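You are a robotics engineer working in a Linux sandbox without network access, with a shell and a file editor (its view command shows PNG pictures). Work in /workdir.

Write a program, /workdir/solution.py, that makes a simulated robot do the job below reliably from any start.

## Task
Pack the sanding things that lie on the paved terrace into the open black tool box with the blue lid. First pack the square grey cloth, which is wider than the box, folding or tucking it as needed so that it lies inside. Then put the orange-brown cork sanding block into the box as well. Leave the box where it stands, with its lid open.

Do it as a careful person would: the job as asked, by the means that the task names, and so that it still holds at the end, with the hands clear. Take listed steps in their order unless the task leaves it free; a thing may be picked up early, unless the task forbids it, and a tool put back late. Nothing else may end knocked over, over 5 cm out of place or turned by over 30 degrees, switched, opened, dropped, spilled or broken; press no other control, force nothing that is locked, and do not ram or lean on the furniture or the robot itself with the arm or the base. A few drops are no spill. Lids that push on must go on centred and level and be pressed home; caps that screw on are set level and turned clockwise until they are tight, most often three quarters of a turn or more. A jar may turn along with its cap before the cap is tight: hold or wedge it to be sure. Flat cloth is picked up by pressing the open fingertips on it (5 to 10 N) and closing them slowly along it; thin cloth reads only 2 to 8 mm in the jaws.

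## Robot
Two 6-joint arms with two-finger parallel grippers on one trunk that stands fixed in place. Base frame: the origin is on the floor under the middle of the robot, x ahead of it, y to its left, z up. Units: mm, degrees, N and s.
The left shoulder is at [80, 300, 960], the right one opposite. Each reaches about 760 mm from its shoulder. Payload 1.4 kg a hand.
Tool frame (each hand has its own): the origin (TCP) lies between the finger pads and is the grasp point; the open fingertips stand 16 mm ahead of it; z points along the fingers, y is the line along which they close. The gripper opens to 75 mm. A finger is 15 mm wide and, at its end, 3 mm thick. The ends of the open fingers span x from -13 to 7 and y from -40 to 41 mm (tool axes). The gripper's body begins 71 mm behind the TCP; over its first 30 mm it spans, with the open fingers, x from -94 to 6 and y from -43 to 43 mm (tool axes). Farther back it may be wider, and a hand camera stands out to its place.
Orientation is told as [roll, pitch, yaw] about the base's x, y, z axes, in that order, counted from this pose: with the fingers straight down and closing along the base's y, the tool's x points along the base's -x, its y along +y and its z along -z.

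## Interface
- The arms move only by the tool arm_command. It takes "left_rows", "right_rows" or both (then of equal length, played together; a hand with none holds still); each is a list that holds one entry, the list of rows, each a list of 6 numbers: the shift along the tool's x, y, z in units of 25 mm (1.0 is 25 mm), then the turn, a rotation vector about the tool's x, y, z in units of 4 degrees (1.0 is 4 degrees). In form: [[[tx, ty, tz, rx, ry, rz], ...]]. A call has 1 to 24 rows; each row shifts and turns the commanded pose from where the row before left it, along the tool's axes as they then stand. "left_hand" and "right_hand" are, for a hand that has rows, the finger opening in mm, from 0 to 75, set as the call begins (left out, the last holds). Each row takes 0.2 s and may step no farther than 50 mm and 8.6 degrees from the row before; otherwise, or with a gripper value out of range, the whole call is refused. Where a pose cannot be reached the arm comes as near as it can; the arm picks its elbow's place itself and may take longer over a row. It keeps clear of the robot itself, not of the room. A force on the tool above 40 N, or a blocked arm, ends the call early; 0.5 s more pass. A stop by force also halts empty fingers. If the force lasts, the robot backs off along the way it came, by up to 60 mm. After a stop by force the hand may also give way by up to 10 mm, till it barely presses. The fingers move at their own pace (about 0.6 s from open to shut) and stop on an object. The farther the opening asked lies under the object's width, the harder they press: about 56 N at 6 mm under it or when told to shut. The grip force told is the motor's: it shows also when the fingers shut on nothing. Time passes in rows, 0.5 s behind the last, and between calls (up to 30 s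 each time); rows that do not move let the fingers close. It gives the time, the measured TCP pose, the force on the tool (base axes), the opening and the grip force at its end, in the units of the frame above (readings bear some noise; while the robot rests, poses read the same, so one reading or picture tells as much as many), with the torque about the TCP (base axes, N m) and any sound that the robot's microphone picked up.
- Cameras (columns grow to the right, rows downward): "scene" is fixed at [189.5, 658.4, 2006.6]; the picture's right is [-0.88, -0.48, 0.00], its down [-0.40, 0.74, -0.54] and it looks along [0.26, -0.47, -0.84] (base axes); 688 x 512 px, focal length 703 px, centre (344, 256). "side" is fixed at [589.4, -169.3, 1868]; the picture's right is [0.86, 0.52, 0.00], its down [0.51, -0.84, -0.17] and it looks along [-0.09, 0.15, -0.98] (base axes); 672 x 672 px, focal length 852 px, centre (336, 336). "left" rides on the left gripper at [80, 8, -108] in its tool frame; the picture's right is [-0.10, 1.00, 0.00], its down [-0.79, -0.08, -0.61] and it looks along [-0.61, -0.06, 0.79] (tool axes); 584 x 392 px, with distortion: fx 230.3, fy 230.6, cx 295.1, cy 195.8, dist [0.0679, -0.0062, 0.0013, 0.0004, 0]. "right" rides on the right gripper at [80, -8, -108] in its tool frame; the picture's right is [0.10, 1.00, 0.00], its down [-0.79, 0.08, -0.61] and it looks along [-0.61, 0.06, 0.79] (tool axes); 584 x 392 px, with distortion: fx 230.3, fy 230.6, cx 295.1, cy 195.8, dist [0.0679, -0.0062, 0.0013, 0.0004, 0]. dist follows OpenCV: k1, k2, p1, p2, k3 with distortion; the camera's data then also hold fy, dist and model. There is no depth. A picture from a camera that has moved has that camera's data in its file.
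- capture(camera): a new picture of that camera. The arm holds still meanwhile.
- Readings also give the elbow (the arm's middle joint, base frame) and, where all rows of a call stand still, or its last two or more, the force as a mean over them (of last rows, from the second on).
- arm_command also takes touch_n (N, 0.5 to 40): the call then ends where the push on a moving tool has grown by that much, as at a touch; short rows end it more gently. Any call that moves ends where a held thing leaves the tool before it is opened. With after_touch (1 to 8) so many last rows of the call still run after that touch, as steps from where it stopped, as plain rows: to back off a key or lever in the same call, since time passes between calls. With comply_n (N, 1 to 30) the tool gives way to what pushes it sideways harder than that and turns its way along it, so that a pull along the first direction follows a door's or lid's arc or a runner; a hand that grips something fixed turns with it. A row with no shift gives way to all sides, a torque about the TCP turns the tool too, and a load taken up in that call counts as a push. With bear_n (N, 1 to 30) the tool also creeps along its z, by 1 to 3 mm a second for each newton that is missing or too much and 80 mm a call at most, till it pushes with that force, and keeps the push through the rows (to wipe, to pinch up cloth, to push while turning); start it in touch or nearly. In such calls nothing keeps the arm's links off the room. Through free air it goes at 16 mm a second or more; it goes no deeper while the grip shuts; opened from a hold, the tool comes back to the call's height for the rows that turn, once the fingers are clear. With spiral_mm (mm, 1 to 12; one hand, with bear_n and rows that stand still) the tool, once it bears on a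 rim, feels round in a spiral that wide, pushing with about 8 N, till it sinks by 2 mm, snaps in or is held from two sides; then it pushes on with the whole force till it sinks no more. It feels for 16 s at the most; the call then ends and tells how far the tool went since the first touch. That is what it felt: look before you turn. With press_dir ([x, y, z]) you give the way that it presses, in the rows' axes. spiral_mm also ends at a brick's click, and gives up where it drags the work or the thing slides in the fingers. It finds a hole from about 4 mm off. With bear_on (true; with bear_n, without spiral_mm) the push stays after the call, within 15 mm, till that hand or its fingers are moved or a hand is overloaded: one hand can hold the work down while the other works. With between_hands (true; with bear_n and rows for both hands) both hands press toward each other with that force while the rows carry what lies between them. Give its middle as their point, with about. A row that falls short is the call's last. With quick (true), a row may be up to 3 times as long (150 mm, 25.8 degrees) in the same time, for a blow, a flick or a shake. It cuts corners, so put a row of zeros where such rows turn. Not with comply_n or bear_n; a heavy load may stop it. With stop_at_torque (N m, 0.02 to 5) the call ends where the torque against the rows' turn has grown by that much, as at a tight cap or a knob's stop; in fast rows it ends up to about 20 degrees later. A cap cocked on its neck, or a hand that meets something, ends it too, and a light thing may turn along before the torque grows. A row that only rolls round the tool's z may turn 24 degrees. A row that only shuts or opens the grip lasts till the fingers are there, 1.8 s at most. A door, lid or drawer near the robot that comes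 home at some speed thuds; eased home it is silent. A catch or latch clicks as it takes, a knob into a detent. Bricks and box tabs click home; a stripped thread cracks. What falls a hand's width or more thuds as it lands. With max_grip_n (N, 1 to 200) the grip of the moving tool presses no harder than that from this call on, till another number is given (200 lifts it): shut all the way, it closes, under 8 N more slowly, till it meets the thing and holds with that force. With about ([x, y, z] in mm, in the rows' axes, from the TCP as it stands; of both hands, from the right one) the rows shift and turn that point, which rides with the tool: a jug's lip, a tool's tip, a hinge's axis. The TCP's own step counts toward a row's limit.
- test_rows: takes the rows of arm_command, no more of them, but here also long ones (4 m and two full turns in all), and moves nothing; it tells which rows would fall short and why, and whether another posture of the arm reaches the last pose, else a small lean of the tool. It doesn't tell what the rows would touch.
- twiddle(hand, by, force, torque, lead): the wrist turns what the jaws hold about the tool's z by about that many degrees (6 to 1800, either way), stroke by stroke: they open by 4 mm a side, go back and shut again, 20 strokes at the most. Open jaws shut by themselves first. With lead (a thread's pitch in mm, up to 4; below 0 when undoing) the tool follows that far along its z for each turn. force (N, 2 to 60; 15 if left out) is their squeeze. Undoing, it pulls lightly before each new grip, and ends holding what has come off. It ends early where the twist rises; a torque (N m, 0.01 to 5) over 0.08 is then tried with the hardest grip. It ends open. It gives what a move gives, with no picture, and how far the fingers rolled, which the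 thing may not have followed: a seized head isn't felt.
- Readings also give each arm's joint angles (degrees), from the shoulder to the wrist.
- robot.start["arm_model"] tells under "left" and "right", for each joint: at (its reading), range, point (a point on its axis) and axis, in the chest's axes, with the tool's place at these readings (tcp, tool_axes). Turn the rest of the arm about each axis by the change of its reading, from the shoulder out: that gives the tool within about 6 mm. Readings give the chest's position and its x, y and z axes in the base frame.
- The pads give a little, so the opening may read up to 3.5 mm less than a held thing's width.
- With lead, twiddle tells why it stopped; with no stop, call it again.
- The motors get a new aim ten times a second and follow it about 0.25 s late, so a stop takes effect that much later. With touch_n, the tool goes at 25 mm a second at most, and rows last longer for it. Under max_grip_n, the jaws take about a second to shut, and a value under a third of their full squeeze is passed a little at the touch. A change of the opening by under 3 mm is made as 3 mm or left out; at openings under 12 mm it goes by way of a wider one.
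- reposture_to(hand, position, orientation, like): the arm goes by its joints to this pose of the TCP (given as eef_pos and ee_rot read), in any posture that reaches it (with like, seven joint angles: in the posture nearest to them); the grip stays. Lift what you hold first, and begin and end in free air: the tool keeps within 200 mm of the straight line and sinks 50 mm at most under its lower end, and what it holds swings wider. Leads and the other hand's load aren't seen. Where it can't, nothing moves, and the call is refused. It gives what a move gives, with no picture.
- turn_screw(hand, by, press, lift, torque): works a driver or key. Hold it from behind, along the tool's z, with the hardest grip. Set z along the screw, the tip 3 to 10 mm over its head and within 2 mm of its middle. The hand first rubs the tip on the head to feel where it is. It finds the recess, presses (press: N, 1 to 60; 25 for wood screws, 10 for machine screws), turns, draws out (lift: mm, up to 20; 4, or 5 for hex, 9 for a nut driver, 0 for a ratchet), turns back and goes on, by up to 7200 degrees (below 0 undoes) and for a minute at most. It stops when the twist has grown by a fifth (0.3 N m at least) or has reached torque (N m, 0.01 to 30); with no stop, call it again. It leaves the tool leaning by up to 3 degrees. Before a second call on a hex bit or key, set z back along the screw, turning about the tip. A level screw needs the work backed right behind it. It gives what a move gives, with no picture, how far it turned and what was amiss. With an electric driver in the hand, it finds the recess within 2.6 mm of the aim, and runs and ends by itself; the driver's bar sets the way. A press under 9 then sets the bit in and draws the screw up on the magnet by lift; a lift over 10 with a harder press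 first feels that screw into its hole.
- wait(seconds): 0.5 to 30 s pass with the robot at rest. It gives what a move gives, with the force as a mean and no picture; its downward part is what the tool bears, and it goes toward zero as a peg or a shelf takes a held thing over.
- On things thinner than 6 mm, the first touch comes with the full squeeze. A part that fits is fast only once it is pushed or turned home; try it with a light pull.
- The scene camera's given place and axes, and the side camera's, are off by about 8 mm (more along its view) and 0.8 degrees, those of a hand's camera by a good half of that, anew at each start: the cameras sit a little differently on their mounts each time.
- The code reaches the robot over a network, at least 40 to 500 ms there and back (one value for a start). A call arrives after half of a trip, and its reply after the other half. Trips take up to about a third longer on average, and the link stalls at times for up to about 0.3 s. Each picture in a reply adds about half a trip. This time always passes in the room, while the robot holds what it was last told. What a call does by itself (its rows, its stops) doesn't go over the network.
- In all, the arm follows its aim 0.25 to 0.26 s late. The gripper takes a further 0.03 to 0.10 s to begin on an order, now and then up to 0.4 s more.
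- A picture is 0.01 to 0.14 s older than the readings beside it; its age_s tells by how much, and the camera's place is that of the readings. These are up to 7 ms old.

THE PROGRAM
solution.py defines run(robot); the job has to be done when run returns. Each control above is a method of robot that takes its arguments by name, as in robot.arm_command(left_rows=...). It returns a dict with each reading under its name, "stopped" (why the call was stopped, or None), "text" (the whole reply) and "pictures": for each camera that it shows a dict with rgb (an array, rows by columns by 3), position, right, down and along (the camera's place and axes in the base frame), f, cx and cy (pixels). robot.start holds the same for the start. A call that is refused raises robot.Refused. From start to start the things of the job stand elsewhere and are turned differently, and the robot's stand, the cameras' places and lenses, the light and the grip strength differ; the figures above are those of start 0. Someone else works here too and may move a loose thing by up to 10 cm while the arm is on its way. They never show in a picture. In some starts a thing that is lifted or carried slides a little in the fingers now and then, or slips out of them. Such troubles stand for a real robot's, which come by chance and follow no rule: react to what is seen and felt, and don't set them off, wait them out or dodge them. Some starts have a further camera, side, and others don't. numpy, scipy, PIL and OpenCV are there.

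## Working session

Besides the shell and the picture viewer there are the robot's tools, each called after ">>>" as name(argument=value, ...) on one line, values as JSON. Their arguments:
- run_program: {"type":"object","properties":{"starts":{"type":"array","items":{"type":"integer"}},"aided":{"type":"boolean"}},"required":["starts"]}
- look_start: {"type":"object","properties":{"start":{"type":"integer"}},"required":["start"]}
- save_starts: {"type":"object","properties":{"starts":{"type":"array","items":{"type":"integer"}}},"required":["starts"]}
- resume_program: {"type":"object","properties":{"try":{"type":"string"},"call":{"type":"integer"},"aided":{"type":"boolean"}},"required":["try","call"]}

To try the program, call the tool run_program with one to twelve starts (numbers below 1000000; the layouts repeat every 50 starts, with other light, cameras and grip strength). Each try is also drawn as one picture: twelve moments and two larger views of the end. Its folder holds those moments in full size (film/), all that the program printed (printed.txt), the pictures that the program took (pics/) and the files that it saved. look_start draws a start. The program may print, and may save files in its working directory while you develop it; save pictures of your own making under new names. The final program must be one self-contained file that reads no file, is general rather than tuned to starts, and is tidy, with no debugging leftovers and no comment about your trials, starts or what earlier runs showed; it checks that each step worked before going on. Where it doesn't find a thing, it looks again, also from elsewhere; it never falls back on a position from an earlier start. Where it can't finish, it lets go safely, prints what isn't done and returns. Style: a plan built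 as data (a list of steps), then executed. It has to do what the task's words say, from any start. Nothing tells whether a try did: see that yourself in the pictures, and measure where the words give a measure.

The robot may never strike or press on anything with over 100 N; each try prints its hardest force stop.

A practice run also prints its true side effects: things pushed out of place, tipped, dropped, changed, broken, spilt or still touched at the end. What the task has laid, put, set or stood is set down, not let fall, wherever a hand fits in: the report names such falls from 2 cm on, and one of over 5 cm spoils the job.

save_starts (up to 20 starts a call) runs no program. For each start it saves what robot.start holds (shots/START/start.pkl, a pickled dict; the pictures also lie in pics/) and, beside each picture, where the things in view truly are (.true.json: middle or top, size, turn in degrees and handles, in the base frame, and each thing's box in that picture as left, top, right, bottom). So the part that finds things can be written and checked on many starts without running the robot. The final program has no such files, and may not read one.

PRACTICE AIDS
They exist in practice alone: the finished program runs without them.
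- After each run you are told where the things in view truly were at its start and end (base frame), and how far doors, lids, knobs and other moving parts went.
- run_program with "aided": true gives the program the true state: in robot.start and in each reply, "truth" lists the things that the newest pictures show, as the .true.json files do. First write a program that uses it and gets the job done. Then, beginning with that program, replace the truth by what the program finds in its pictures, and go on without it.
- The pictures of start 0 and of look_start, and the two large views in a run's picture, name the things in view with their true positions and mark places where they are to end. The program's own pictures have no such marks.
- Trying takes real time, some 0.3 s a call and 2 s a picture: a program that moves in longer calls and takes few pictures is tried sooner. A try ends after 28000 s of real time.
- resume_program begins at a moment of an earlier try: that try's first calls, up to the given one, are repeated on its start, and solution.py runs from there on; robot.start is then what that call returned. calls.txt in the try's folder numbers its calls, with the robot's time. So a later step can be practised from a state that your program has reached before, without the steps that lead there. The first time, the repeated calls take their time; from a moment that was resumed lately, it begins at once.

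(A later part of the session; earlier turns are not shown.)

View /workdir/pics/ends_033.jpg

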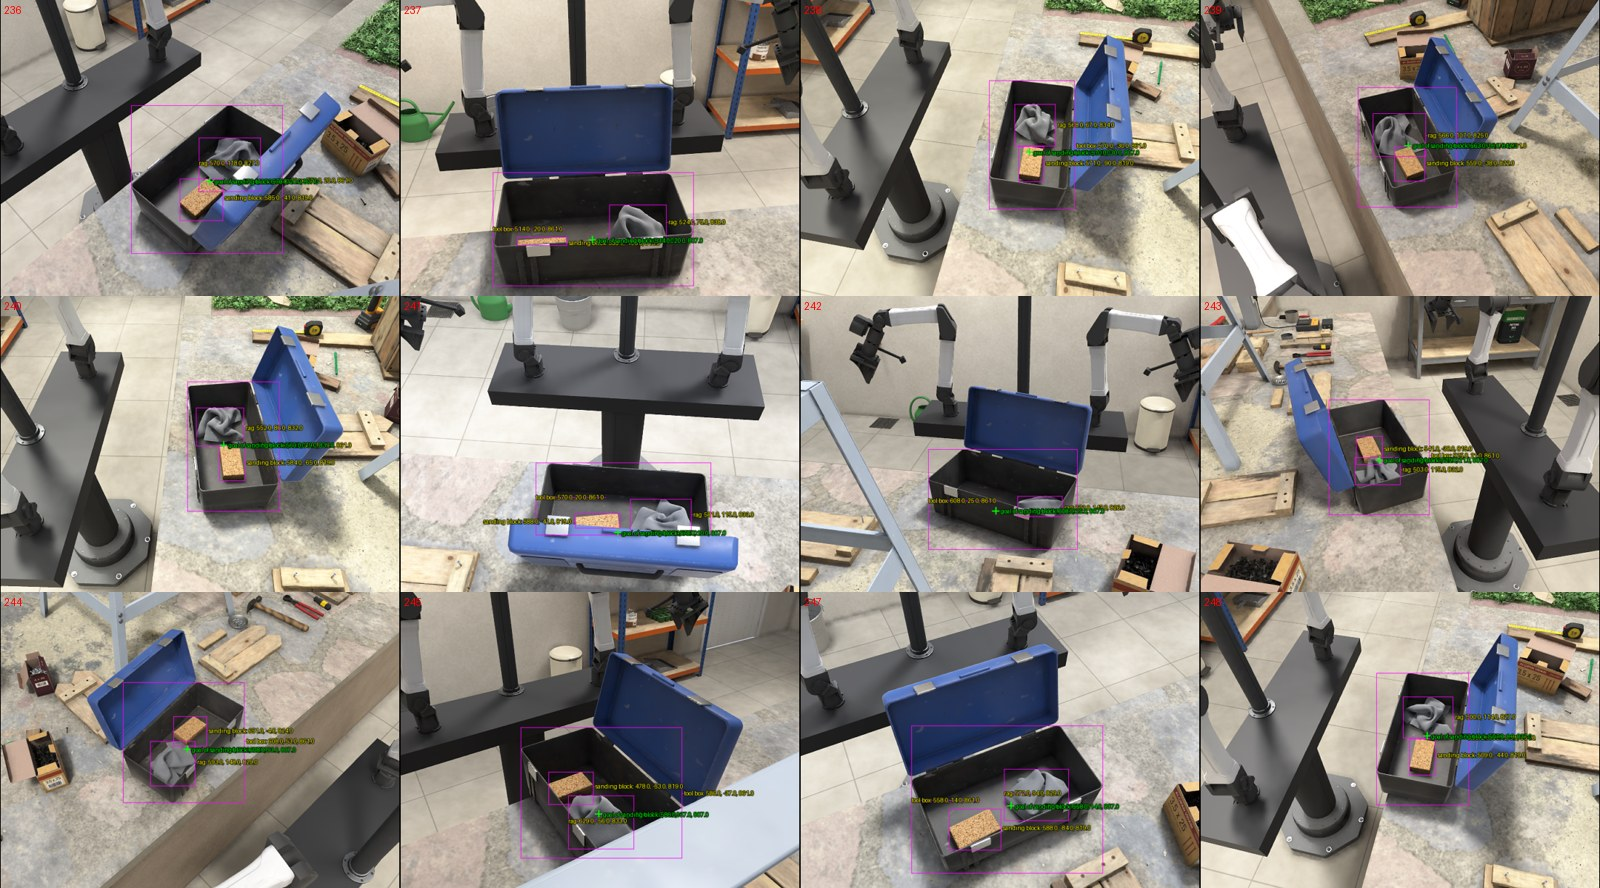

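View /workdir/pics/r247.jpg

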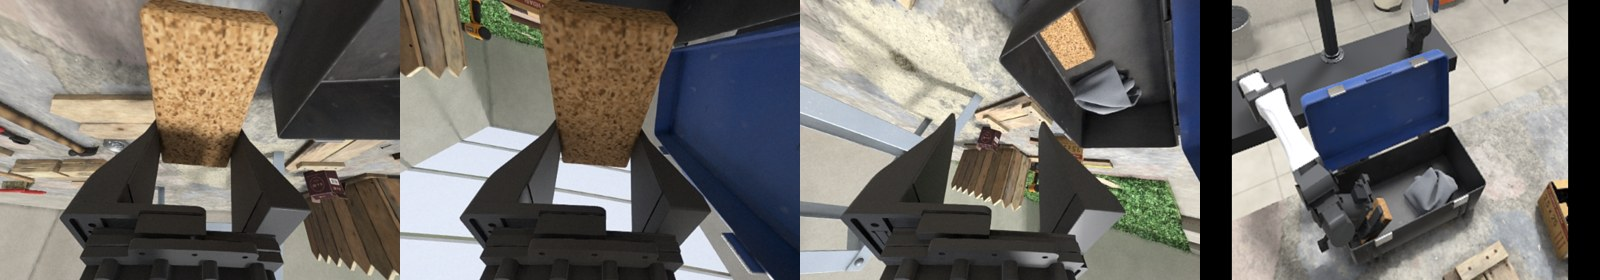

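>>> run_program(starts=[249,252,255,257,258,261,263,265,274,276,279,280], aided=false)

```text
start 249: the program ran to its end; ended at 215 s after 88 calls; force stops 0; side effects: none; picture: runs/034_start249/film.png
truly, at the start (base frame, mm): rag middle [509.0, 439.0, 803.0], its own corners [[647.0, 574.0, 803.0], [383.0, 578.0, 804.0], [376.0, 311.0, 803.0], [640.0, 308.0, 804.0]], 100% lying open; tool box middle [472.0, 31.0, 861.0], turned 68.0 degrees; sanding block middle [467.0, -276.0, 815.0], turned 118.0 degrees; brown screw box left flap middle [698.0, 464.0, 910.0], turned to 6.0 degrees (shut 0.0, open 110.0); started screw middle [670.0, -303.0, 845.0], turned -90.0 degrees; brown screw box lock tab middle [753.0, 413.0, 912.0], turned to 22.0 degrees (shut -89.0, open 110.0); wood chip middle [777.0, 353.0, 801.0], turned -40.0 degrees; brown screw box middle [763.0, 442.0, 854.0], turned -18.0 degrees; tool box lid middle [310.0, 96.0, 1017.0], turned to 105.0 degrees (shut 0.0, open 105.0); pointed picket middle [669.0, -466.0, 809.0], turned -90.0 degrees; short batten middle [713.0, -303.0, 827.0], turned 0.0 degrees; brown screw box right flap middle [828.0, 420.0, 912.0], turned to 14.0 degrees (shut 0.0, open 110.0); started screw middle [758.0, -303.0, 845.0], turned -90.0 degrees; brown screw box lid middle [788.0, 520.0, 913.0], turned to 177.2 degrees (shut 0.0, open 170.0); stray black screw middle [872.0, 312.0, 802.0], turned 39.0 degrees; pointed picket middle [758.0, -466.0, 809.0], turned -90.0 degrees
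truly, at the end (base frame, mm): rag middle [484.0, 160.0, 841.0], its own corners [[478.0, 207.0, 810.0], [469.0, 73.0, 807.0], [438.0, 104.0, 808.0], [586.0, 157.0, 808.0]], 26% lying open; tool box middle [472.0, 31.0, 861.0], turned 68.0 degrees; sanding block middle [434.0, -64.0, 819.0], turned -111.0 degrees
truly, parts that move: brown screw box left flap turns from 0 (shut) to 110 (open) degrees: 6 at the start, 6 to 6 on the way, 6 at the end; brown screw box lock tab turns from -89 (shut) to 110 (open) degrees: 22 at the start, 22 to 22 on the way, 22 at the end; tool box lid turns from 0 (shut) to 105 (open) degrees: 105 at the start, 105 to 105 on the way, 105 at the end; brown screw box right flap turns from 0 (shut) to 110 (open) degrees: 14 at the start, 14 to 14 on the way, 14 at the end; brown screw box lid turns from 0 (shut) to 170 (open) degrees: 177.2 at the start, 177.2 to 177.2 on the way, 177.2 at the end; tape hook slides from 0 (shut) to 56 (open) mm: 56 at the start, 56 to 56 on the way, 56 at the end
Done: the cloth and the sanding block lie in the tool box.

start 252: the program ran to its end; ended at 256 s after 100 calls; force stops 0; side effects: none; picture: runs/034_start252/film.png
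truly, at the start (base frame, mm): rag middle [609.0, 339.0, 803.0], its own corners [[747.0, 474.0, 803.0], [483.0, 478.0, 804.0], [476.0, 211.0, 803.0], [740.0, 208.0, 804.0]], 100% lying open; tool box middle [622.0, -54.0, 861.0], turned 97.0 degrees; sanding block middle [507.0, -351.0, 815.0], turned -116.0 degrees; tool box lid middle [449.0, -75.0, 1017.0], turned to 105.0 degrees (shut 0.0, open 105.0); started screw middle [770.0, -403.0, 845.0], turned -90.0 degrees; brown screw box left flap middle [798.0, 364.0, 910.0], turned to 6.0 degrees (shut 0.0, open 110.0); pointed picket middle [769.0, -566.0, 809.0], turned -90.0 degrees; short batten middle [813.0, -403.0, 827.0], turned 0.0 degrees
truly, at the end (base frame, mm): rag middle [619.0, 49.0, 833.0], its own corners [[706.0, 6.0, 810.0], [685.0, 14.0, 807.0], [599.0, 65.0, 807.0], [544.0, 43.0, 807.0]], 26% lying open; tool box middle [622.0, -54.0, 861.0], turned 97.0 degrees; sanding block middle [623.0, -190.0, 859.0], turned -172.0 degrees
truly, parts that move: tool box lid turns from 0 (shut) to 105 (open) degrees: 105 at the start, 105 to 105 on the way, 105 at the end; brown screw box left flap turns from 0 (shut) to 110 (open) degrees: 6 at the start, 6 to 6 on the way, 6 at the end; brown screw box lock tab turns from -89 (shut) to 110 (open) degrees: 22 at the start, 22 to 22 on the way, 22 at the end; brown screw box lid turns from 0 (shut) to 170 (open) degrees: 177.2 at the start, 177.2 to 177.2 on the way, 177.2 at the end; brown screw box right flap turns from 0 (shut) to 110 (open) degrees: 14 at the start, 14 to 14 on the way, 14 at the end; tape hook slides from 0 (shut) to 56 (open) mm: 56 at the start, 56 to 56 on the way, 56 at the end
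Done: the cloth and the sanding block lie in the tool box.

start 255: the program ran to its end; ended at 275 s after 119 calls; force stops 0; side effects: none; picture: runs/034_start255/film.png
truly, at the start (base frame, mm): rag middle [559.0, 339.0, 803.0], its own corners [[697.0, 474.0, 803.0], [433.0, 478.0, 804.0], [426.0, 211.0, 803.0], [690.0, 208.0, 804.0]], 100% lying open; tool box middle [505.0, -42.0, 861.0], turned -99.0 degrees; sanding block middle [624.0, -333.0, 815.0], turned 81.0 degrees; started screw middle [720.0, -403.0, 845.0], turned -90.0 degrees; brown screw box left flap middle [748.0, 364.0, 910.0], turned to 6.0 degrees (shut 0.0, open 110.0); short batten middle [763.0, -403.0, 827.0], turned 0.0 degrees; tool box lid middle [678.0, -69.0, 1017.0], turned to 105.0 degrees (shut 0.0, open 105.0); brown screw box lock tab middle [803.0, 313.0, 912.0], turned to 22.0 degrees (shut -89.0, open 110.0); pointed picket middle [719.0, -566.0, 809.0], turned -90.0 degrees; brown screw box middle [813.0, 342.0, 854.0], turned -18.0 degrees; started screw middle [808.0, -403.0, 845.0], turned -90.0 degrees; wood chip middle [719.0, 567.0, 801.0], turned 25.0 degrees
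truly, at the end (base frame, mm): rag middle [518.0, 48.0, 827.0], its own corners [[600.0, -27.0, 811.0], [572.0, 116.0, 808.0], [452.0, 58.0, 807.0], [454.0, 26.0, 807.0]], 31% lying open; tool box middle [505.0, -42.0, 861.0], turned -99.0 degrees; sanding block middle [492.0, -98.0, 819.0], turned -99.0 degrees
truly, parts that move: brown screw box left flap turns from 0 (shut) to 110 (open) degrees: 6 at the start, 6 to 6 on the way, 6 at the end; tool box lid turns from 0 (shut) to 105 (open) degrees: 105 at the start, 105 to 105 on the way, 105 at the end; brown screw box lock tab turns from -89 (shut) to 110 (open) degrees: 22 at the start, 22 to 22 on the way, 22 at the end; brown screw box lid turns from 0 (shut) to 170 (open) degrees: 177.2 at the start, 177.2 to 177.2 on the way, 177.2 at the end; brown screw box right flap turns from 0 (shut) to 110 (open) degrees: 14 at the start, 14 to 14 on the way, 14 at the end; tape hook slides from 0 (shut) to 56 (open) mm: 56 at the start, 56 to 56 on the way, 56 at the end; outer tape length slides from 0 (shut) to 56 (open) mm: 56 at the start, 56 to 56 on the way, 56 at the end; middle tape length slides from 0 (shut) to 56 (open) mm: 56 at the start, 56 to 56 on the way, 56 at the end
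Done: the cloth and the sanding block lie in the tool box.

start 257: the program ran to its end; ended at 265 s after 108 calls; force stops 0; side effects: none; picture: runs/034_start257/film.png
truly, at the start (base frame, mm): rag middle [559.0, 339.0, 803.0], its own corners [[697.0, 474.0, 803.0], [433.0, 478.0, 804.0], [426.0, 211.0, 803.0], [690.0, 208.0, 804.0]], 100% lying open; tool box middle [588.0, -75.0, 861.0], turned 86.0 degrees; sanding block middle [495.0, -345.0, 815.0], turned 14.0 degrees; started screw middle [720.0, -403.0, 845.0], turned -90.0 degrees; wood chip middle [728.0, 204.0, 801.0], turned 10.0 degrees; brown screw box left flap middle [748.0, 364.0, 910.0], turned to 6.0 degrees (shut 0.0, open 110.0); tool box lid middle [414.0, -62.0, 1017.0], turned to 105.0 degrees (shut 0.0, open 105.0); pointed picket middle [719.0, -566.0, 809.0], turned -90.0 degrees; short batten middle [763.0, -403.0, 827.0], turned 0.0 degrees; brown screw box lock tab middle [803.0, 313.0, 912.0], turned to 22.0 degrees (shut -89.0, open 110.0); brown screw box middle [813.0, 342.0, 854.0], turned -18.0 degrees; started screw middle [808.0, -403.0, 845.0], turned -90.0 degrees; wood chip middle [827.0, 253.0, 801.0], turned -40.0 degrees
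truly, at the end (base frame, mm): rag middle [592.0, 16.0, 838.0], its own corners [[572.0, -60.0, 807.0], [634.0, -30.0, 807.0], [594.0, 38.0, 808.0], [523.0, 37.0, 807.0]], 19% lying open; tool box middle [588.0, -75.0, 861.0], turned 86.0 degrees; sanding block middle [580.0, -183.0, 859.0], turned 177.0 degrees
truly, parts that move: brown screw box left flap turns from 0 (shut) to 110 (open) degrees: 6 at the start, 6 to 6 on the way, 6 at the end; tool box lid turns from 0 (shut) to 105 (open) degrees: 105 at the start, 105 to 105 on the way, 105 at the end; brown screw box lock tab turns from -89 (shut) to 110 (open) degrees: 22 at the start, 22 to 22 on the way, 22 at the end; brown screw box right flap turns from 0 (shut) to 110 (open) degrees: 14 at the start, 14 to 14 on the way, 14 at the end; brown screw box lid turns from 0 (shut) to 170 (open) degrees: 177.2 at the start, 177.2 to 177.2 on the way, 177.2 at the end; tape hook slides from 0 (shut) to 56 (open) mm: 56 at the start, 56 to 56 on the way, 56 at the end; outer tape length slides from 0 (shut) to 56 (open) mm: 56 at the start, 56 to 56 on the way, 56 at the end
Done: the cloth and the sanding block lie in the tool box.

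start 258: the program ran to its end; ended at 306 s after 109 calls; force stops 0; side effects: none; picture: runs/034_start258/film.png
truly, at the start (base frame, mm): rag middle [609.0, 439.0, 803.0], its own corners [[747.0, 574.0, 803.0], [483.0, 578.0, 804.0], [476.0, 311.0, 803.0], [740.0, 308.0, 804.0]], 100% lying open; tool box middle [571.0, 44.0, 861.0], turned 85.0 degrees; sanding block middle [549.0, -260.0, 815.0], turned -51.0 degrees; tool box lid middle [397.0, 59.0, 1017.0], turned to 105.0 degrees (shut 0.0, open 105.0); started screw middle [770.0, -303.0, 845.0], turned -90.0 degrees; pointed picket middle [769.0, -466.0, 809.0], turned -90.0 degrees; short batten middle [813.0, -303.0, 827.0], turned 0.0 degrees
truly, at the end (base frame, mm): rag middle [554.0, 152.0, 828.0], its own corners [[543.0, 82.0, 807.0], [584.0, 107.0, 808.0], [557.0, 186.0, 812.0], [494.0, 194.0, 810.0]], 22% lying open; tool box middle [571.0, 44.0, 861.0], turned 85.0 degrees; sanding block middle [587.0, -80.0, 819.0], turned 85.0 degrees
truly, parts that move: tool box lid turns from 0 (shut) to 105 (open) degrees: 105 at the start, 105 to 105 on the way, 105 at the end; brown screw box left flap turns from 0 (shut) to 110 (open) degrees: 6 at the start, 6 to 6 on the way, 6 at the end; brown screw box lock tab turns from -89 (shut) to 110 (open) degrees: 22 at the start, 22 to 22 on the way, 22 at the end; brown screw box lid turns from 0 (shut) to 170 (open) degrees: 177.2 at the start, 177.2 to 177.2 on the way, 177.2 at the end; brown screw box right flap turns from 0 (shut) to 110 (open) degrees: 14 at the start, 14 to 14 on the way, 14 at the end; tape hook slides from 0 (shut) to 56 (open) mm: 56 at the start, 56 to 56 on the way, 56 at the end
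Done: the cloth and the sanding block lie in the tool box.

start 261: the program ran to its end; ended at 225 s after 95 calls; force stops 0; side effects: none; picture: runs/034_start261/film.png
truly, at the start (base frame, mm): rag middle [509.0, 339.0, 803.0], its own corners [[647.0, 474.0, 803.0], [383.0, 478.0, 804.0], [376.0, 211.0, 803.0], [640.0, 208.0, 804.0]], 100% lying open; tool box middle [543.0, -37.0, 861.0], turned 93.0 degrees; sanding block middle [451.0, -423.0, 815.0], turned -100.0 degrees; started screw middle [670.0, -403.0, 845.0], turned -90.0 degrees; short batten middle [713.0, -403.0, 827.0], turned 0.0 degrees; brown screw box left flap middle [698.0, 364.0, 910.0], turned to 6.0 degrees (shut 0.0, open 110.0); pointed picket middle [669.0, -566.0, 809.0], turned -90.0 degrees; tool box lid middle [369.0, -47.0, 1017.0], turned to 105.0 degrees (shut 0.0, open 105.0); brown screw box lock tab middle [753.0, 313.0, 912.0], turned to 22.0 degrees (shut -89.0, open 110.0); pointed picket middle [758.0, -566.0, 809.0], turned -90.0 degrees; brown screw box middle [763.0, 342.0, 854.0], turned -18.0 degrees; wood chip middle [669.0, 567.0, 801.0], turned 25.0 degrees; wood chip middle [777.0, 253.0, 801.0], turned -40.0 degrees; brown screw box lid middle [788.0, 420.0, 913.0], turned to 177.2 degrees (shut 0.0, open 170.0); short batten middle [859.0, -521.0, 809.0], turned -88.0 degrees; brown screw box right flap middle [828.0, 320.0, 912.0], turned to 14.0 degrees (shut 0.0, open 110.0)
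truly, at the end (base frame, mm): rag middle [559.0, 52.0, 828.0], its own corners [[630.0, 44.0, 809.0], [557.0, 33.0, 807.0], [499.0, 62.0, 809.0], [465.0, 68.0, 827.0]], 24% lying open; tool box middle [543.0, -37.0, 861.0], turned 93.0 degrees; sanding block middle [527.0, -191.0, 859.0], turned -175.0 degrees
truly, parts that move: brown screw box left flap turns from 0 (shut) to 110 (open) degrees: 6 at the start, 6 to 6 on the way, 6 at the end; tool box lid turns from 0 (shut) to 105 (open) degrees: 105 at the start, 105 to 105 on the way, 105 at the end; brown screw box lock tab turns from -89 (shut) to 110 (open) degrees: 22 at the start, 22 to 22 on the way, 22 at the end; brown screw box lid turns from 0 (shut) to 170 (open) degrees: 177.2 at the start, 177.2 to 177.2 on the way, 177.2 at the end; brown screw box right flap turns from 0 (shut) to 110 (open) degrees: 14 at the start, 14 to 14 on the way, 14 at the end; tape hook slides from 0 (shut) to 56 (open) mm: 56 at the start, 56 to 56 on the way, 56 at the end; outer tape length slides from 0 (shut) to 56 (open) mm: 56 at the start, 56 to 56 on the way, 56 at the end; middle tape length slides from 0 (shut) to 56 (open) mm: 56 at the start, 56 to 56 on the way, 56 at the end
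Done: the cloth and the sanding block lie in the tool box.

start 263: the program ran to its end; ended at 239 s after 96 calls; force stops 0; side effects: none; picture: runs/034_start263/film.png
truly, at the start (base frame, mm): rag middle [559.0, 389.0, 803.0], its own corners [[697.0, 524.0, 803.0], [433.0, 528.0, 804.0], [426.0, 261.0, 803.0], [690.0, 258.0, 804.0]], 100% lying open; tool box middle [527.0, 10.0, 861.0], turned 88.0 degrees; sanding block middle [537.0, -375.0, 815.0], turned 76.0 degrees; tool box lid middle [352.0, 15.0, 1017.0], turned to 105.0 degrees (shut 0.0, open 105.0); brown screw box left flap middle [748.0, 414.0, 910.0], turned to 6.0 degrees (shut 0.0, open 110.0); short batten middle [763.0, -353.0, 827.0], turned 0.0 degrees; pointed picket middle [719.0, -516.0, 809.0], turned -90.0 degrees; brown screw box lock tab middle [803.0, 363.0, 912.0], turned to 22.0 degrees (shut -89.0, open 110.0); started screw middle [808.0, -353.0, 845.0], turned -90.0 degrees; brown screw box middle [813.0, 392.0, 854.0], turned -18.0 degrees; wood chip middle [827.0, 303.0, 801.0], turned -40.0 degrees
truly, at the end (base frame, mm): rag middle [536.0, 91.0, 827.0], its own corners [[581.0, 81.0, 808.0], [572.0, 52.0, 807.0], [527.0, 132.0, 807.0], [438.0, 102.0, 807.0]], 25% lying open; tool box middle [527.0, 10.0, 861.0], turned 88.0 degrees; sanding block middle [549.0, -93.0, 859.0], turned -1.0 degrees
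truly, parts that move: tool box lid turns from 0 (shut) to 105 (open) degrees: 105 at the start, 105 to 105 on the way, 105 at the end; brown screw box left flap turns from 0 (shut) to 110 (open) degrees: 6 at the start, 6 to 6 on the way, 6 at the end; brown screw box lock tab turns from -89 (shut) to 110 (open) degrees: 22 at the start, 22 to 22 on the way, 22 at the end; brown screw box lid turns from 0 (shut) to 170 (open) degrees: 177.2 at the start, 177.2 to 177.2 on the way, 177.2 at the end; brown screw box right flap turns from 0 (shut) to 110 (open) degrees: 14 at the start, 14 to 14 on the way, 14 at the end; tape hook slides from 0 (shut) to 56 (open) mm: 56 at the start, 56 to 56 on the way, 56 at the end; outer tape length slides from 0 (shut) to 56 (open) mm: 56 at the start, 56 to 56 on the way, 56 at the end; middle tape length slides from 0 (shut) to 56 (open) mm: 56 at the start, 56 to 56 on the way, 56 at the end
Done: the cloth and the sanding block lie in the tool box.

start 265: the program ran to its end; ended at 373 s after 142 calls; force stops 0; side effects: none; picture: runs/034_start265/film.png
truly, at the start (base frame, mm): rag middle [509.0, 439.0, 803.0], its own corners [[647.0, 574.0, 803.0], [383.0, 578.0, 804.0], [376.0, 311.0, 803.0], [640.0, 308.0, 804.0]], 100% lying open; tool box middle [485.0, 80.0, 861.0], turned 103.0 degrees; sanding block middle [488.0, -241.0, 815.0], turned -52.0 degrees; started screw middle [670.0, -303.0, 845.0], turned -90.0 degrees; short batten middle [713.0, -303.0, 827.0], turned 0.0 degrees; brown screw box left flap middle [698.0, 464.0, 910.0], turned to 6.0 degrees (shut 0.0, open 110.0); pointed picket middle [669.0, -466.0, 809.0], turned -90.0 degrees; wood chip middle [678.0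, 304.0, 801.0], turned 10.0 degrees; started screw middle [758.0, -303.0, 845.0], turned -90.0 degrees; tool box lid middle [315.0, 40.0, 1017.0], turned to 105.0 degrees (shut 0.0, open 105.0); brown screw box lock tab middle [753.0, 413.0, 912.0], turned to 22.0 degrees (shut -89.0, open 110.0); brown screw box middle [763.0, 442.0, 854.0], turned -18.0 degrees; pointed picket middle [758.0, -466.0, 809.0], turned -90.0 degrees; brown screw box lid middle [788.0, 520.0, 913.0], turned to 177.2 degrees (shut 0.0, open 170.0)
truly, at the end (base frame, mm): rag middle [463.0, 175.0, 832.0], its own corners [[506.0, 56.0, 811.0], [481.0, 191.0, 807.0], [421.0, 237.0, 815.0], [432.0, 151.0, 806.0]], 29% lying open; tool box middle [485.0, 80.0, 861.0], turned 103.0 degrees; sanding block middle [531.0, -16.0, 859.0], turned 14.0 degrees
truly, parts that move: brown screw box left flap turns from 0 (shut) to 110 (open) degrees: 6 at the start, 6 to 6 on the way, 6 at the end; tool box lid turns from 0 (shut) to 105 (open) degrees: 105 at the start, 105 to 105 on the way, 105 at the end; brown screw box lock tab turns from -89 (shut) to 110 (open) degrees: 22 at the start, 22 to 22 on the way, 22 at the end; brown screw box lid turns from 0 (shut) to 170 (open) degrees: 177.2 at the start, 177.2 to 177.2 on the way, 177.2 at the end; brown screw box right flap turns from 0 (shut) to 110 (open) degrees: 14 at the start, 14 to 14 on the way, 14 at the end; tape hook slides from 0 (shut) to 56 (open) mm: 56 at the start, 56 to 56 on the way, 56 at the end
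Could not grip the block: the sanding block has been moved
Could not lift the block: stopped in row 12 (right hand): the held thing left the tool; the commanded pose is now the measured one
Could not see that the block lies inside: it is not in the box
Done: the cloth and the sanding block lie in the tool box.

start 274: the program ran to its end; ended at 579 s after 198 calls; force stops 0; side effects: none; picture: runs/034_start274/film.png
truly, at the start (base frame, mm): rag middle [559.0, 389.0, 803.0], its own corners [[697.0, 524.0, 803.0], [433.0, 528.0, 804.0], [426.0, 261.0, 803.0], [690.0, 258.0, 804.0]], 100% lying open; tool box middle [542.0, 29.0, 861.0], turned 100.0 degrees; sanding block middle [595.0, -263.0, 815.0], turned -60.0 degrees; tool box lid middle [370.0, -1.0, 1017.0], turned to 105.0 degrees (shut 0.0, open 105.0); started screw middle [720.0, -353.0, 845.0], turned -90.0 degrees; brown screw box left flap middle [748.0, 414.0, 910.0], turned to 6.0 degrees (shut 0.0, open 110.0); short batten middle [763.0, -353.0, 827.0], turned 0.0 degrees; pointed picket middle [719.0, -516.0, 809.0], turned -90.0 degrees; brown screw box lock tab middle [803.0, 363.0, 912.0], turned to 22.0 degrees (shut -89.0, open 110.0); brown screw box middle [813.0, 392.0, 854.0], turned -18.0 degrees
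truly, at the end (base frame, mm): rag middle [545.0, 100.0, 826.0], its own corners [[610.0, 96.0, 806.0], [569.0, 106.0, 807.0], [467.0, 127.0, 809.0], [470.0, 76.0, 807.0]], 26% lying open; tool box middle [542.0, 29.0, 861.0], turned 100.0 degrees; sanding block middle [612.0, -298.0, 815.0], turned -10.0 degrees
truly, parts that move: tool box lid turns from 0 (shut) to 105 (open) degrees: 105 at the start, 105 to 105 on the way, 105 at the end; brown screw box left flap turns from 0 (shut) to 110 (open) degrees: 6 at the start, 6 to 6 on the way, 6 at the end; brown screw box lock tab turns from -89 (shut) to 110 (open) degrees: 22 at the start, 22 to 22 on the way, 22 at the end; brown screw box lid turns from 0 (shut) to 170 (open) degrees: 177.2 at the start, 177.2 to 177.2 on the way, 177.2 at the end; brown screw box right flap turns from 0 (shut) to 110 (open) degrees: 14 at the start, 14 to 14 on the way, 14 at the end; tape hook slides from 0 (shut) to 56 (open) mm: 56 at the start, 56 to 56 on the way, 56 at the end; outer tape length slides from 0 (shut) to 56 (open) mm: 56 at the start, 56 to 56 on the way, 56 at the end; middle tape length slides from 0 (shut) to 56 (open) mm: 56 at the start, 56 to 56 on the way, 56 at the end
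Could not grip the block: the sanding block is no longer where it was
Could not grip the block: the sanding block is no longer where it was
Could not grip the block: the sanding block is no longer where it was
Could not grip the block: the sanding block has been moved
Could not grip the block: the sanding block is no longer where it was
Not done: grip the block; lift the block; carry the block over the box; set the block down in the box; release the block; look at the packed box; see that the block lies inside; see that the cloth still lies inside

start 276: the program ran to its end; ended at 191 s after 86 calls; force stops 0; side effects: none; picture: runs/034_start276/film.png
truly, at the start (base frame, mm): rag middle [609.0, 389.0, 803.0], its own corners [[747.0, 524.0, 803.0], [483.0, 528.0, 804.0], [476.0, 261.0, 803.0], [740.0, 258.0, 804.0]], 100% lying open; tool box middle [604.0, -111.0, 861.0], turned 0.0 degrees; sanding block middle [506.0, -346.0, 815.0], turned -180.0 degrees; tool box lid middle [604.0, 64.0, 1017.0], turned to 105.0 degrees (shut 0.0, open 105.0); started screw middle [770.0, -353.0, 845.0], turned -90.0 degrees; brown screw box left flap middle [798.0, 414.0, 910.0], turned to 6.0 degrees (shut 0.0, open 110.0); short batten middle [813.0, -353.0, 827.0], turned 0.0 degrees; pointed picket middle [769.0, -516.0, 809.0], turned -90.0 degrees
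truly, at the end (base frame, mm): rag middle [600.0, -93.0, 830.0], its own corners [[638.0, -49.0, 807.0], [568.0, -19.0, 808.0], [541.0, -26.0, 812.0], [602.0, -125.0, 806.0]], 22% lying open; tool box middle [604.0, -111.0, 861.0], turned 0.0 degrees; sanding block middle [488.0, -117.0, 823.0], turned -180.0 degrees
truly, parts that move: tool box lid turns from 0 (shut) to 105 (open) degrees: 105 at the start, 105 to 105 on the way, 105 at the end; brown screw box left flap turns from 0 (shut) to 110 (open) degrees: 6 at the start, 6 to 6 on the way, 6 at the end; brown screw box lock tab turns from -89 (shut) to 110 (open) degrees: 22 at the start, 22 to 22 on the way, 22 at the end; brown screw box lid turns from 0 (shut) to 170 (open) degrees: 177.2 at the start, 177.2 to 177.2 on the way, 177.2 at the end; brown screw box right flap turns from 0 (shut) to 110 (open) degrees: 14 at the start, 14 to 14 on the way, 14 at the end; tape hook slides from 0 (shut) to 56 (open) mm: 56 at the start, 56 to 56 on the way, 56 at the end; outer tape length slides from 0 (shut) to 56 (open) mm: 56 at the start, 56 to 56 on the way, 56 at the end; middle tape length slides from 0 (shut) to 56 (open) mm: 56 at the start, 56 to 56 on the way, 56 at the end
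Done: the cloth and the sanding block lie in the tool box.

start 279: the program ran to its end; ended at 201 s after 89 calls; force stops 0; side effects: none; picture: runs/034_start279/film.png
truly, at the start (base frame, mm): rag middle [459.0, 389.0, 803.0], its own corners [[597.0, 524.0, 803.0], [333.0, 528.0, 804.0], [326.0, 261.0, 803.0], [590.0, 258.0, 804.0]], 100% lying open; tool box middle [500.0, 13.0, 861.0], turned 92.0 degrees; sanding block middle [336.0, -298.0, 815.0], turned -43.0 degrees; started screw middle [620.0, -353.0, 845.0], turned -90.0 degrees; short batten middle [663.0, -353.0, 827.0], turned 0.0 degrees; brown screw box left flap middle [648.0, 414.0, 910.0], turned to 6.0 degrees (shut 0.0, open 110.0); pointed picket middle [619.0, -516.0, 809.0], turned -90.0 degrees; brown screw box lock tab middle [703.0, 363.0, 912.0], turned to 22.0 degrees (shut -89.0, open 110.0); started screw middle [708.0, -353.0, 845.0], turned -90.0 degrees; tool box lid middle [325.0, 7.0, 1017.0], turned to 105.0 degrees (shut 0.0, open 105.0); brown screw box middle [713.0, 392.0, 854.0], turned -18.0 degrees; wood chip middle [727.0, 303.0, 801.0], turned -40.0 degrees; pointed picket middle [708.0, -516.0, 809.0], turned -90.0 degrees; brown screw box lid middle [738.0, 470.0, 913.0], turned to 177.2 degrees (shut 0.0, open 170.0); brown screw box right flap middle [778.0, 370.0, 912.0], turned to 14.0 degrees (shut 0.0, open 110.0); wood chip middle [619.0, 617.0, 801.0], turned 25.0 degrees
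truly, at the end (base frame, mm): rag middle [523.0, 124.0, 827.0], its own corners [[560.0, 88.0, 806.0], [522.0, 74.0, 807.0], [472.0, 135.0, 807.0], [430.0, 127.0, 811.0]], 27% lying open; tool box middle [500.0, 13.0, 861.0], turned 92.0 degrees; sanding block middle [536.0, -100.0, 819.0], turned 89.0 degrees
truly, parts that move: brown screw box left flap turns from 0 (shut) to 110 (open) degrees: 6 at the start, 6 to 6 on the way, 6 at the end; brown screw box lock tab turns from -89 (shut) to 110 (open) degrees: 22 at the start, 22 to 22 on the way, 22 at the end; tool box lid turns from 0 (shut) to 105 (open) degrees: 105 at the start, 105 to 105 on the way, 105 at the end; brown screw box lid turns from 0 (shut) to 170 (open) degrees: 177.2 at the start, 177.2 to 177.2 on the way, 177.2 at the end; brown screw box right flap turns from 0 (shut) to 110 (open) degrees: 14 at the start, 14 to 14 on the way, 14 at the end; tape hook slides from 0 (shut) to 56 (open) mm: 56 at the start, 56 to 56 on the way, 56 at the end
Done: the cloth and the sanding block lie in the tool box.

start 280: the program ran to its end; ended at 291 s after 107 calls; force stops 0; side effects: none; picture: runs/034_start280/film.png
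truly, at the start (base frame, mm): rag middle [559.0, 389.0, 803.0], its own corners [[697.0, 524.0, 803.0], [433.0, 528.0, 804.0], [426.0, 261.0, 803.0], [690.0, 258.0, 804.0]], 100% lying open; tool box middle [537.0, 19.0, 861.0], turned 87.0 degrees; sanding block middle [567.0, -280.0, 815.0], turned -56.0 degrees; tool box lid middle [363.0, 29.0, 1017.0], turned to 105.0 degrees (shut 0.0, open 105.0); brown screw box left flap middle [748.0, 414.0, 910.0], turned to 6.0 degrees (shut 0.0, open 110.0); short batten middle [763.0, -353.0, 827.0], turned 0.0 degrees; pointed picket middle [719.0, -516.0, 809.0], turned -90.0 degrees; brown screw box lock tab middle [803.0, 363.0, 912.0], turned to 22.0 degrees (shut -89.0, open 110.0); brown screw box middle [813.0, 392.0, 854.0], turned -18.0 degrees; wood chip middle [827.0, 303.0, 801.0], turned -40.0 degrees
truly, at the end (base frame, mm): rag middle [529.0, 112.0, 836.0], its own corners [[595.0, 96.0, 808.0], [564.0, 57.0, 808.0], [521.0, 136.0, 807.0], [460.0, 158.0, 808.0]], 21% lying open; tool box middle [537.0, 19.0, 861.0], turned 87.0 degrees; sanding block middle [520.0, -82.0, 859.0], turned 177.0 degrees
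truly, parts that move: tool box lid turns from 0 (shut) to 105 (open) degrees: 105 at the start, 105 to 105 on the way, 105 at the end; brown screw box left flap turns from 0 (shut) to 110 (open) degrees: 6 at the start, 6 to 6 on the way, 6 at the end; brown screw box lock tab turns from -89 (shut) to 110 (open) degrees: 22 at the start, 22 to 22 on the way, 22 at the end; brown screw box lid turns from 0 (shut) to 170 (open) degrees: 177.2 at the start, 177.2 to 177.2 on the way, 177.2 at the end; brown screw box right flap turns from 0 (shut) to 110 (open) degrees: 14 at the start, 14 to 14 on the way, 14 at the end; tape hook slides from 0 (shut) to 56 (open) mm: 56 at the start, 56 to 56 on the way, 56 at the end
Could not grip the block: the sanding block has been moved
Done: the cloth and the sanding block lie in the tool box.
```

```bash
cd /workdir && ls && ls runs | tail -30 && ls runs/034_start274 runs/034_start274/pics && cat runs/034_start274/printed.txt
```

```text
dev
mk.sh
old
pics
runs
shots
solution.py
src
src_bak2
src_bak3
src_bak4
src_bak5
start0
tab.py
031_start117
031_start133
031_start152
031_start226
032_start226
032_start234
033_start236
033_start237
033_start238
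033_start239
033_start240
033_start241
033_start242
033_start243
033_start244
033_start245
033_start247
033_start248
034_start249
034_start252
034_start255
034_start257
034_start258
034_start261
034_start263
034_start265
034_start274
034_start276
034_start279
034_start280
runs/034_start274:
calls.txt
film
film.png
pics
printed.txt
solution.py

runs/034_start274/pics:
000_left.json
000_left.png
000_right.json
000_right.png
000_scene.json
000_scene.png
000_side.json
000_side.png
003_side.json
003_side.png
004_scene.json
004_scene.png
011_side.json
011_side.png
012_scene.json
012_scene.png
014_left.json
014_left.png
018_left.json
018_left.png
024_left.json
024_left.png
028_left.json
028_left.png
047_side.json
047_side.png
048_scene.json
048_scene.png
062_left.json
062_left.png
066_side.json
066_side.png
067_scene.json
067_scene.png
068_side.json
068_side.png
069_scene.json
069_scene.png
071_right.json
071_right.png
075_right.json
075_right.png
080_right.json
080_right.png
083_right.json
083_right.png
101_right.json
101_right.png
118_right.json
118_right.png
134_right.json
134_right.png
138_right.json
138_right.png
141_side.json
141_side.png
142_scene.json
142_scene.png
144_right.json
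144_right.png
146_right.json
146_right.png
162_right.json
162_right.png
178_right.json
178_right.png
193_right.json
193_right.png
197_right.json
197_right.png
200_side.json
200_side.png
201_scene.json
201_scene.png
203_right.json
203_right.png
205_right.json
205_right.png
208_right.json
208_right.png
212_side.json
212_side.png
213_scene.json
213_scene.png
215_right.json
215_right.png
217_right.json
217_right.png
220_right.json
220_right.png
224_side.json
224_side.png
225_scene.json
225_scene.png
227_right.json
227_right.png
229_right.json
229_right.png
232_right.json
232_right.png
Could not grip the block: the sanding block is no longer where it was
Could not grip the block: the sanding block is no longer where it was
Could not grip the block: the sanding block is no longer where it was
Could not grip the block: the sanding block has been moved
Could not grip the block: the sanding block is no longer where it was
Not done: grip the block; lift the block; carry the block over the box; set the block down in the box; release the block; look at the packed box; see that the block lies inside; see that the cloth still lies inside
```

```bash
cd /workdir && cat src/d_looks.py && cat mk.sh && cat dev/t_latch.py && cat dev/ed.py
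```

```text
# ---------------------------------------------------------------- rigid things in pictures

class Look:
    """How a rigid thing shows in a picture. Views are given in the thing's own frame."""

    reaches = (14, 9, 5, 3)                      # pixels within which edges are sought

    def first_guess(self, view, cover):
        return np.zeros(6)

    def register(self, view, cover):
        """Corrects the camera's pose, known with this covariance, until the outline fits.

        Returns the correction and its covariance, or None where the outline isn't there.
        """
        fix, prior = self.first_guess(view, cover), np.linalg.inv(cover)
        for reach in self.reaches:
            edges = self.edges(view.moved(fix), reach)
            for _ in range(4):
                misfit = edge_misfit(view.moved(fix), *edges)
                slopes = np.array([edge_misfit(view.moved(fix + step), *edges) - misfit
                                   for step in 1e-4 * np.eye(6)]) / 1e-4
                weighted = slopes / (reach ** 2 + 9 * misfit ** 2)
                weight = prior + weighted @ slopes.T
                fix = fix - np.linalg.solve(weight, weighted @ misfit + prior @ fix)
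        if (abs(misfit) < 1.5).sum() < max(30, 0.6 * len(misfit)) or fix @ prior @ fix > 60:
            return None
        return fix, np.linalg.inv(weight)

    def fit(self, view, thing):
        """Shifts and turns a level thing until it fits: by areas, then by edges."""
        pose = thing.pose()
        simplex = pose + np.vstack([np.zeros(3), np.diag([20, 20, 0.12])])
        pose = minimize(lambda p: -self.match(view.seen_by(thing.at(p))), pose,
                        method="Nelder-Mead", options={"initial_simplex": simplex, "maxfev": 70}).x
        for reach in (8, 4):
            edges = self.edges(view.seen_by(thing.at(pose)), reach)
            if len(edges[0]) > 20:
                pose = least_squares(lambda p: edge_misfit(view.seen_by(thing.at(p)), *edges), pose,
                                     loss="cauchy", f_scale=reach / 3, x_scale=[1, 1, 0.005]).x
        return thing.at(pose)


class FingerLook(Look):
    """The dark tips of the open fingers."""

    tips = [Solid(finger_pieces(OPEN, side)[0], 2.5) for side in (-1, 1)]

    def edges(self, view, reach):
        points, outward = (np.vstack(part) for part in
                           zip(*(tip.outline(view.eye) for tip in self.tips)))
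        keep = points[:, 2] > -13
        return view.find_edges(-view.shade, points[keep], outward[keep], reach, 0.15)


class BoxLook(Look):
    """The blue lid and the black tub."""

    reaches = (30, 20, 12, 7, 4, 3)

    def edges(self, view, reach):
        found = []
        for shape, other, feature in ((LID_SHAPE, TUB_SHAPE, view.blueness),
                                      (TUB_SHAPE, LID_SHAPE, -view.shade)):
            points, outward = shape.outline(view.eye)
            beyond = view.eye + 3 * (points + 6 * outward - view.eye)
            keep = ~other.hides(view.eye, beyond if shape is TUB_SHAPE else points)
            keep &= points[:, 2] > 10
            found.append(view.find_edges(feature, points[keep], outward[keep], reach, 0.2))
        return [np.concatenate(part) for part in zip(*found)]

    def match(self, view):
        """How well blue and black lie where they should, up to 1."""
        lid = view.paint(LID_SHAPE.corners)
        tub = view.paint(TUB_SHAPE.corners) & ~lid & view.free
        wrong = ((lid & ~view.blue & view.free).sum() + (view.blue & ~lid).sum()
                 + 0.5 * (tub & ~view.dark).sum())
        right = (lid & view.blue).sum() + 0.1 * (tub & view.dark).sum()
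        return right / (right + wrong + 1)

    def first_guess(self, view, cover):
        if np.trace(cover[3:, 3:]) < (2 * DEG) ** 2:
            return np.zeros(6)
        simplex = np.vstack([np.zeros(3), 0.08 * np.eye(3)])
        swing = minimize(lambda w: -self.match(view.moved(np.r_[0, 0, 0, w])), simplex[0],
                         method="Nelder-Mead", options={"initial_simplex": simplex, "maxfev": 60}).x
        return np.r_[0, 0, 0, swing]

    def find(self, view, known=None):
        """The box as this camera, given in the base frame, sees it; or None."""
        if known and self.match(view.seen_by(known)) > 0.75:
            return self.fit(view, known)
        guesses, lid_middle = [], LID_SHAPE.corners.mean(0)
        for patch in patches(view.blue, 1500)[:2]:
            seen = view.on_level(ndimage.center_of_mass(patch)[::-1], TERRACE + lid_middle[2])
            ring = [Box(*(seen - turn(2, yaw) @ lid_middle)[:2], yaw)
                    for yaw in np.arange(0, 360, 8) * DEG]
            scores = np.array([self.match(view.seen_by(box)) for box in ring])
            peaks = scores >= ndimage.maximum_filter1d(scores, 5, mode="wrap")
            guesses += [self.fit(view, ring[i]) for i in np.argsort(-scores * peaks)[:3]]
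        return best_of(guesses, lambda box: self.match(view.seen_by(box)), 0.5)


class BlockLook(Look):
    """The cork block, lying so that it has these half sizes."""

    def __init__(self, half):
        self.half = half
        self.shape = Solid(np.vstack([rounded_rectangle(*half[:2], 3, z)
                                      for z in (0, 2 * half[2])]), 3.0)

    def edges(self, view, reach):
        return view.find_edges(view.corkness, *self.shape.outline(view.eye), reach, 0.25)

    def match(self, view, margin=16):
        """How well the cork colour fills the outline and ends there, up to 1."""
        inner = view.paint(self.shape.corners) & view.free
        around = view.paint(block_corners(self.half, margin)) & view.free & ~inner
        return view.corkness[inner].sum() / (inner.sum() + view.corkness[around].sum() + 30)

    def credit(self, view):
        """The match, but less for what is half hidden or is part of a larger brown thing."""
        whole = ConvexHull(view.project(self.shape.corners)).volume
        shown = (view.paint(self.shape.corners) & view.free).sum() / whole
        return self.match(view, 70) * np.sqrt(ramp(shown, 0, 0.8))


FINGER_LOOK, BOX_LOOK = FingerLook(), BoxLook()
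BLOCK_LOOKS = [BlockLook(BLOCK[order]) for order in ([0, 1, 2], [0, 2, 1], [1, 2, 0])]


class Block(Placed):
    def __init__(self, x, y, yaw, z, look):
        super().__init__(x, y, yaw, z)
        self.look, self.half = look, look.half


def best_of(candidates, score, least):
    best = max(candidates, key=score, default=None)
    return best if best and score(best) > least else None


def beside_lid(view, box):
    """The free pixels that neither the lid nor its grey latches cover."""
    own = view.seen_by(box)
    return view.free & ~np.any([own.paint(part) for part in (LID_SHAPE.corners, *LATCHES)], 0)


def behind_box(view, box, within=False):
    """The view without what the box hides of the terrace, or of its own inside."""
    own, view = view.seen_by(box), copy.copy(view)
    shown = own.paint(rounded_rectangle(*TUB[:2], 11, TUB[2])) if within else ~own.paint(
        TUB_SHAPE.corners)
    view.free = beside_lid(view, box) & shown
    return view


def block_in_box(view, box):
    cork = (blur(view.corkness, 1.0) > 0.6) & behind_box(view, box, within=True).free
    return cork.sum() * (norm(view.eye - box.origin) / view.focal[0]) ** 2 > 800


def find_block(view, box):
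    """The block as this camera sees it, on the terrace or in the box; or None."""
    rated, cork = [], blur(view.corkness, 1.5)
    for patch in patches(cork > 0.75, 150) + patches(cork > 0.25, 300):
        pixel, tone = ndimage.center_of_mass(patch)[::-1], np.median(view.orange[patch])
        within = box.depth_within(view.on_level(pixel, TERRACE + TUB[2])) > 0
        level = TERRACE + TUB_FLOOR * within
        if not in_workspace(view.on_level(pixel, level)) or not 0.4 < tone < 0.9:
            continue
        shown = behind_box(view, box, within)
        shown.corkness = view.like_cork(min(tone, 0.6))
        for look, odds in zip(BLOCK_LOOKS, (0, -0.12, -0.12)):
            x, y, _ = view.on_level(pixel, level + look.half[2])
            ring = [Block(x, y, yaw, level, look) for yaw in np.arange(0, 180, 15) * DEG]
            guess = best_of(ring, lambda block: look.match(shown.seen_by(block)), 0.2)
            if guess:
                block = look.fit(shown, guess)
                rated.append((look.credit(shown.seen_by(block)) + odds, block))
    find_block.dbg = rated  #DBG
    best = best_of(rated, lambda entry: entry[0], 0.55)


#!/bin/bash
# mk.sh dev|noside|final
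cd /workdir
case $1 in
 final) cat src/*.py | grep -v '#DBG' > solution.py;;
 noside) (cat src/*.py dev/spy.py; echo NOSIDE=True) > solution.py;;
 *) (cat src/*.py dev/spy.py; echo NOSIDE=False) > solution.py;;
esac
[ -n "$2" ] && cat $2 >> solution.py
python -c "import solution"
import sys, json; sys.path[:0] = ['/workdir', '/workdir/dev']
from solution import *
import before_latch as old
from PIL import Image
box = Box(545, -20, 71.6 * DEG); views = []; out = []
for n, spread in (('114_right', [12] * 3 + [4 * DEG] * 3), ('116_side', 2 * MOUNT_SPREAD), ('117_scene', 2 * MOUNT_SPREAD)):
    p = json.load(open(f'/workdir/runs/029_start234/pics/{n}.json')); p['rgb'] = np.array(Image.open(f'/workdir/runs/029_start234/pics/{n}.png').convert('RGB'))
    v = View(p)
    if 'right' in n: v.free[165:, 150:470] = False; v.free[230:] = False
    fix = BOX_LOOK.register(v.seen_by(box), np.diag(np.square(spread)))
    v = v.seen_by(box).moved(fix[0]).out_of(box.origin, box.axes); views.append(v)
    m = beside_lid(v, box); im = p['rgb'].copy(); im[grow(m, 1) & ~m] = [255, 0, 0]; out.append(im)
print('old', old.cloth_on_rim(views, box), 'new', cloth_on_rim(views, box), cloth_in_box(views, box), [block_in_box(v, box) for v in views])
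Image.fromarray(np.hstack([out[0][:330, :480], out[1][70:400, 150:400], out[2][50:380, 280:560]])).save('/workdir/pics/latch.jpg', quality=90)
def sub(f,a,b):
    import glob
    f=glob.glob(f'/workdir/src/{f}_*.py')[0] if len(f)==1 else f
    s=open(f).read();assert s.count(a)==1,(f,a,s.count(a));open(f,'w').write(s.replace(a,b))
def cut(f,a,b,new):
    import glob
    f=glob.glob(f'/workdir/src/{f}_*.py')[0]
    s=open(f).read();i=s.index(a);j=s.index(b,i+1) if b else len(s);open(f,'w').write(s[:i]+new+s[j:])
```

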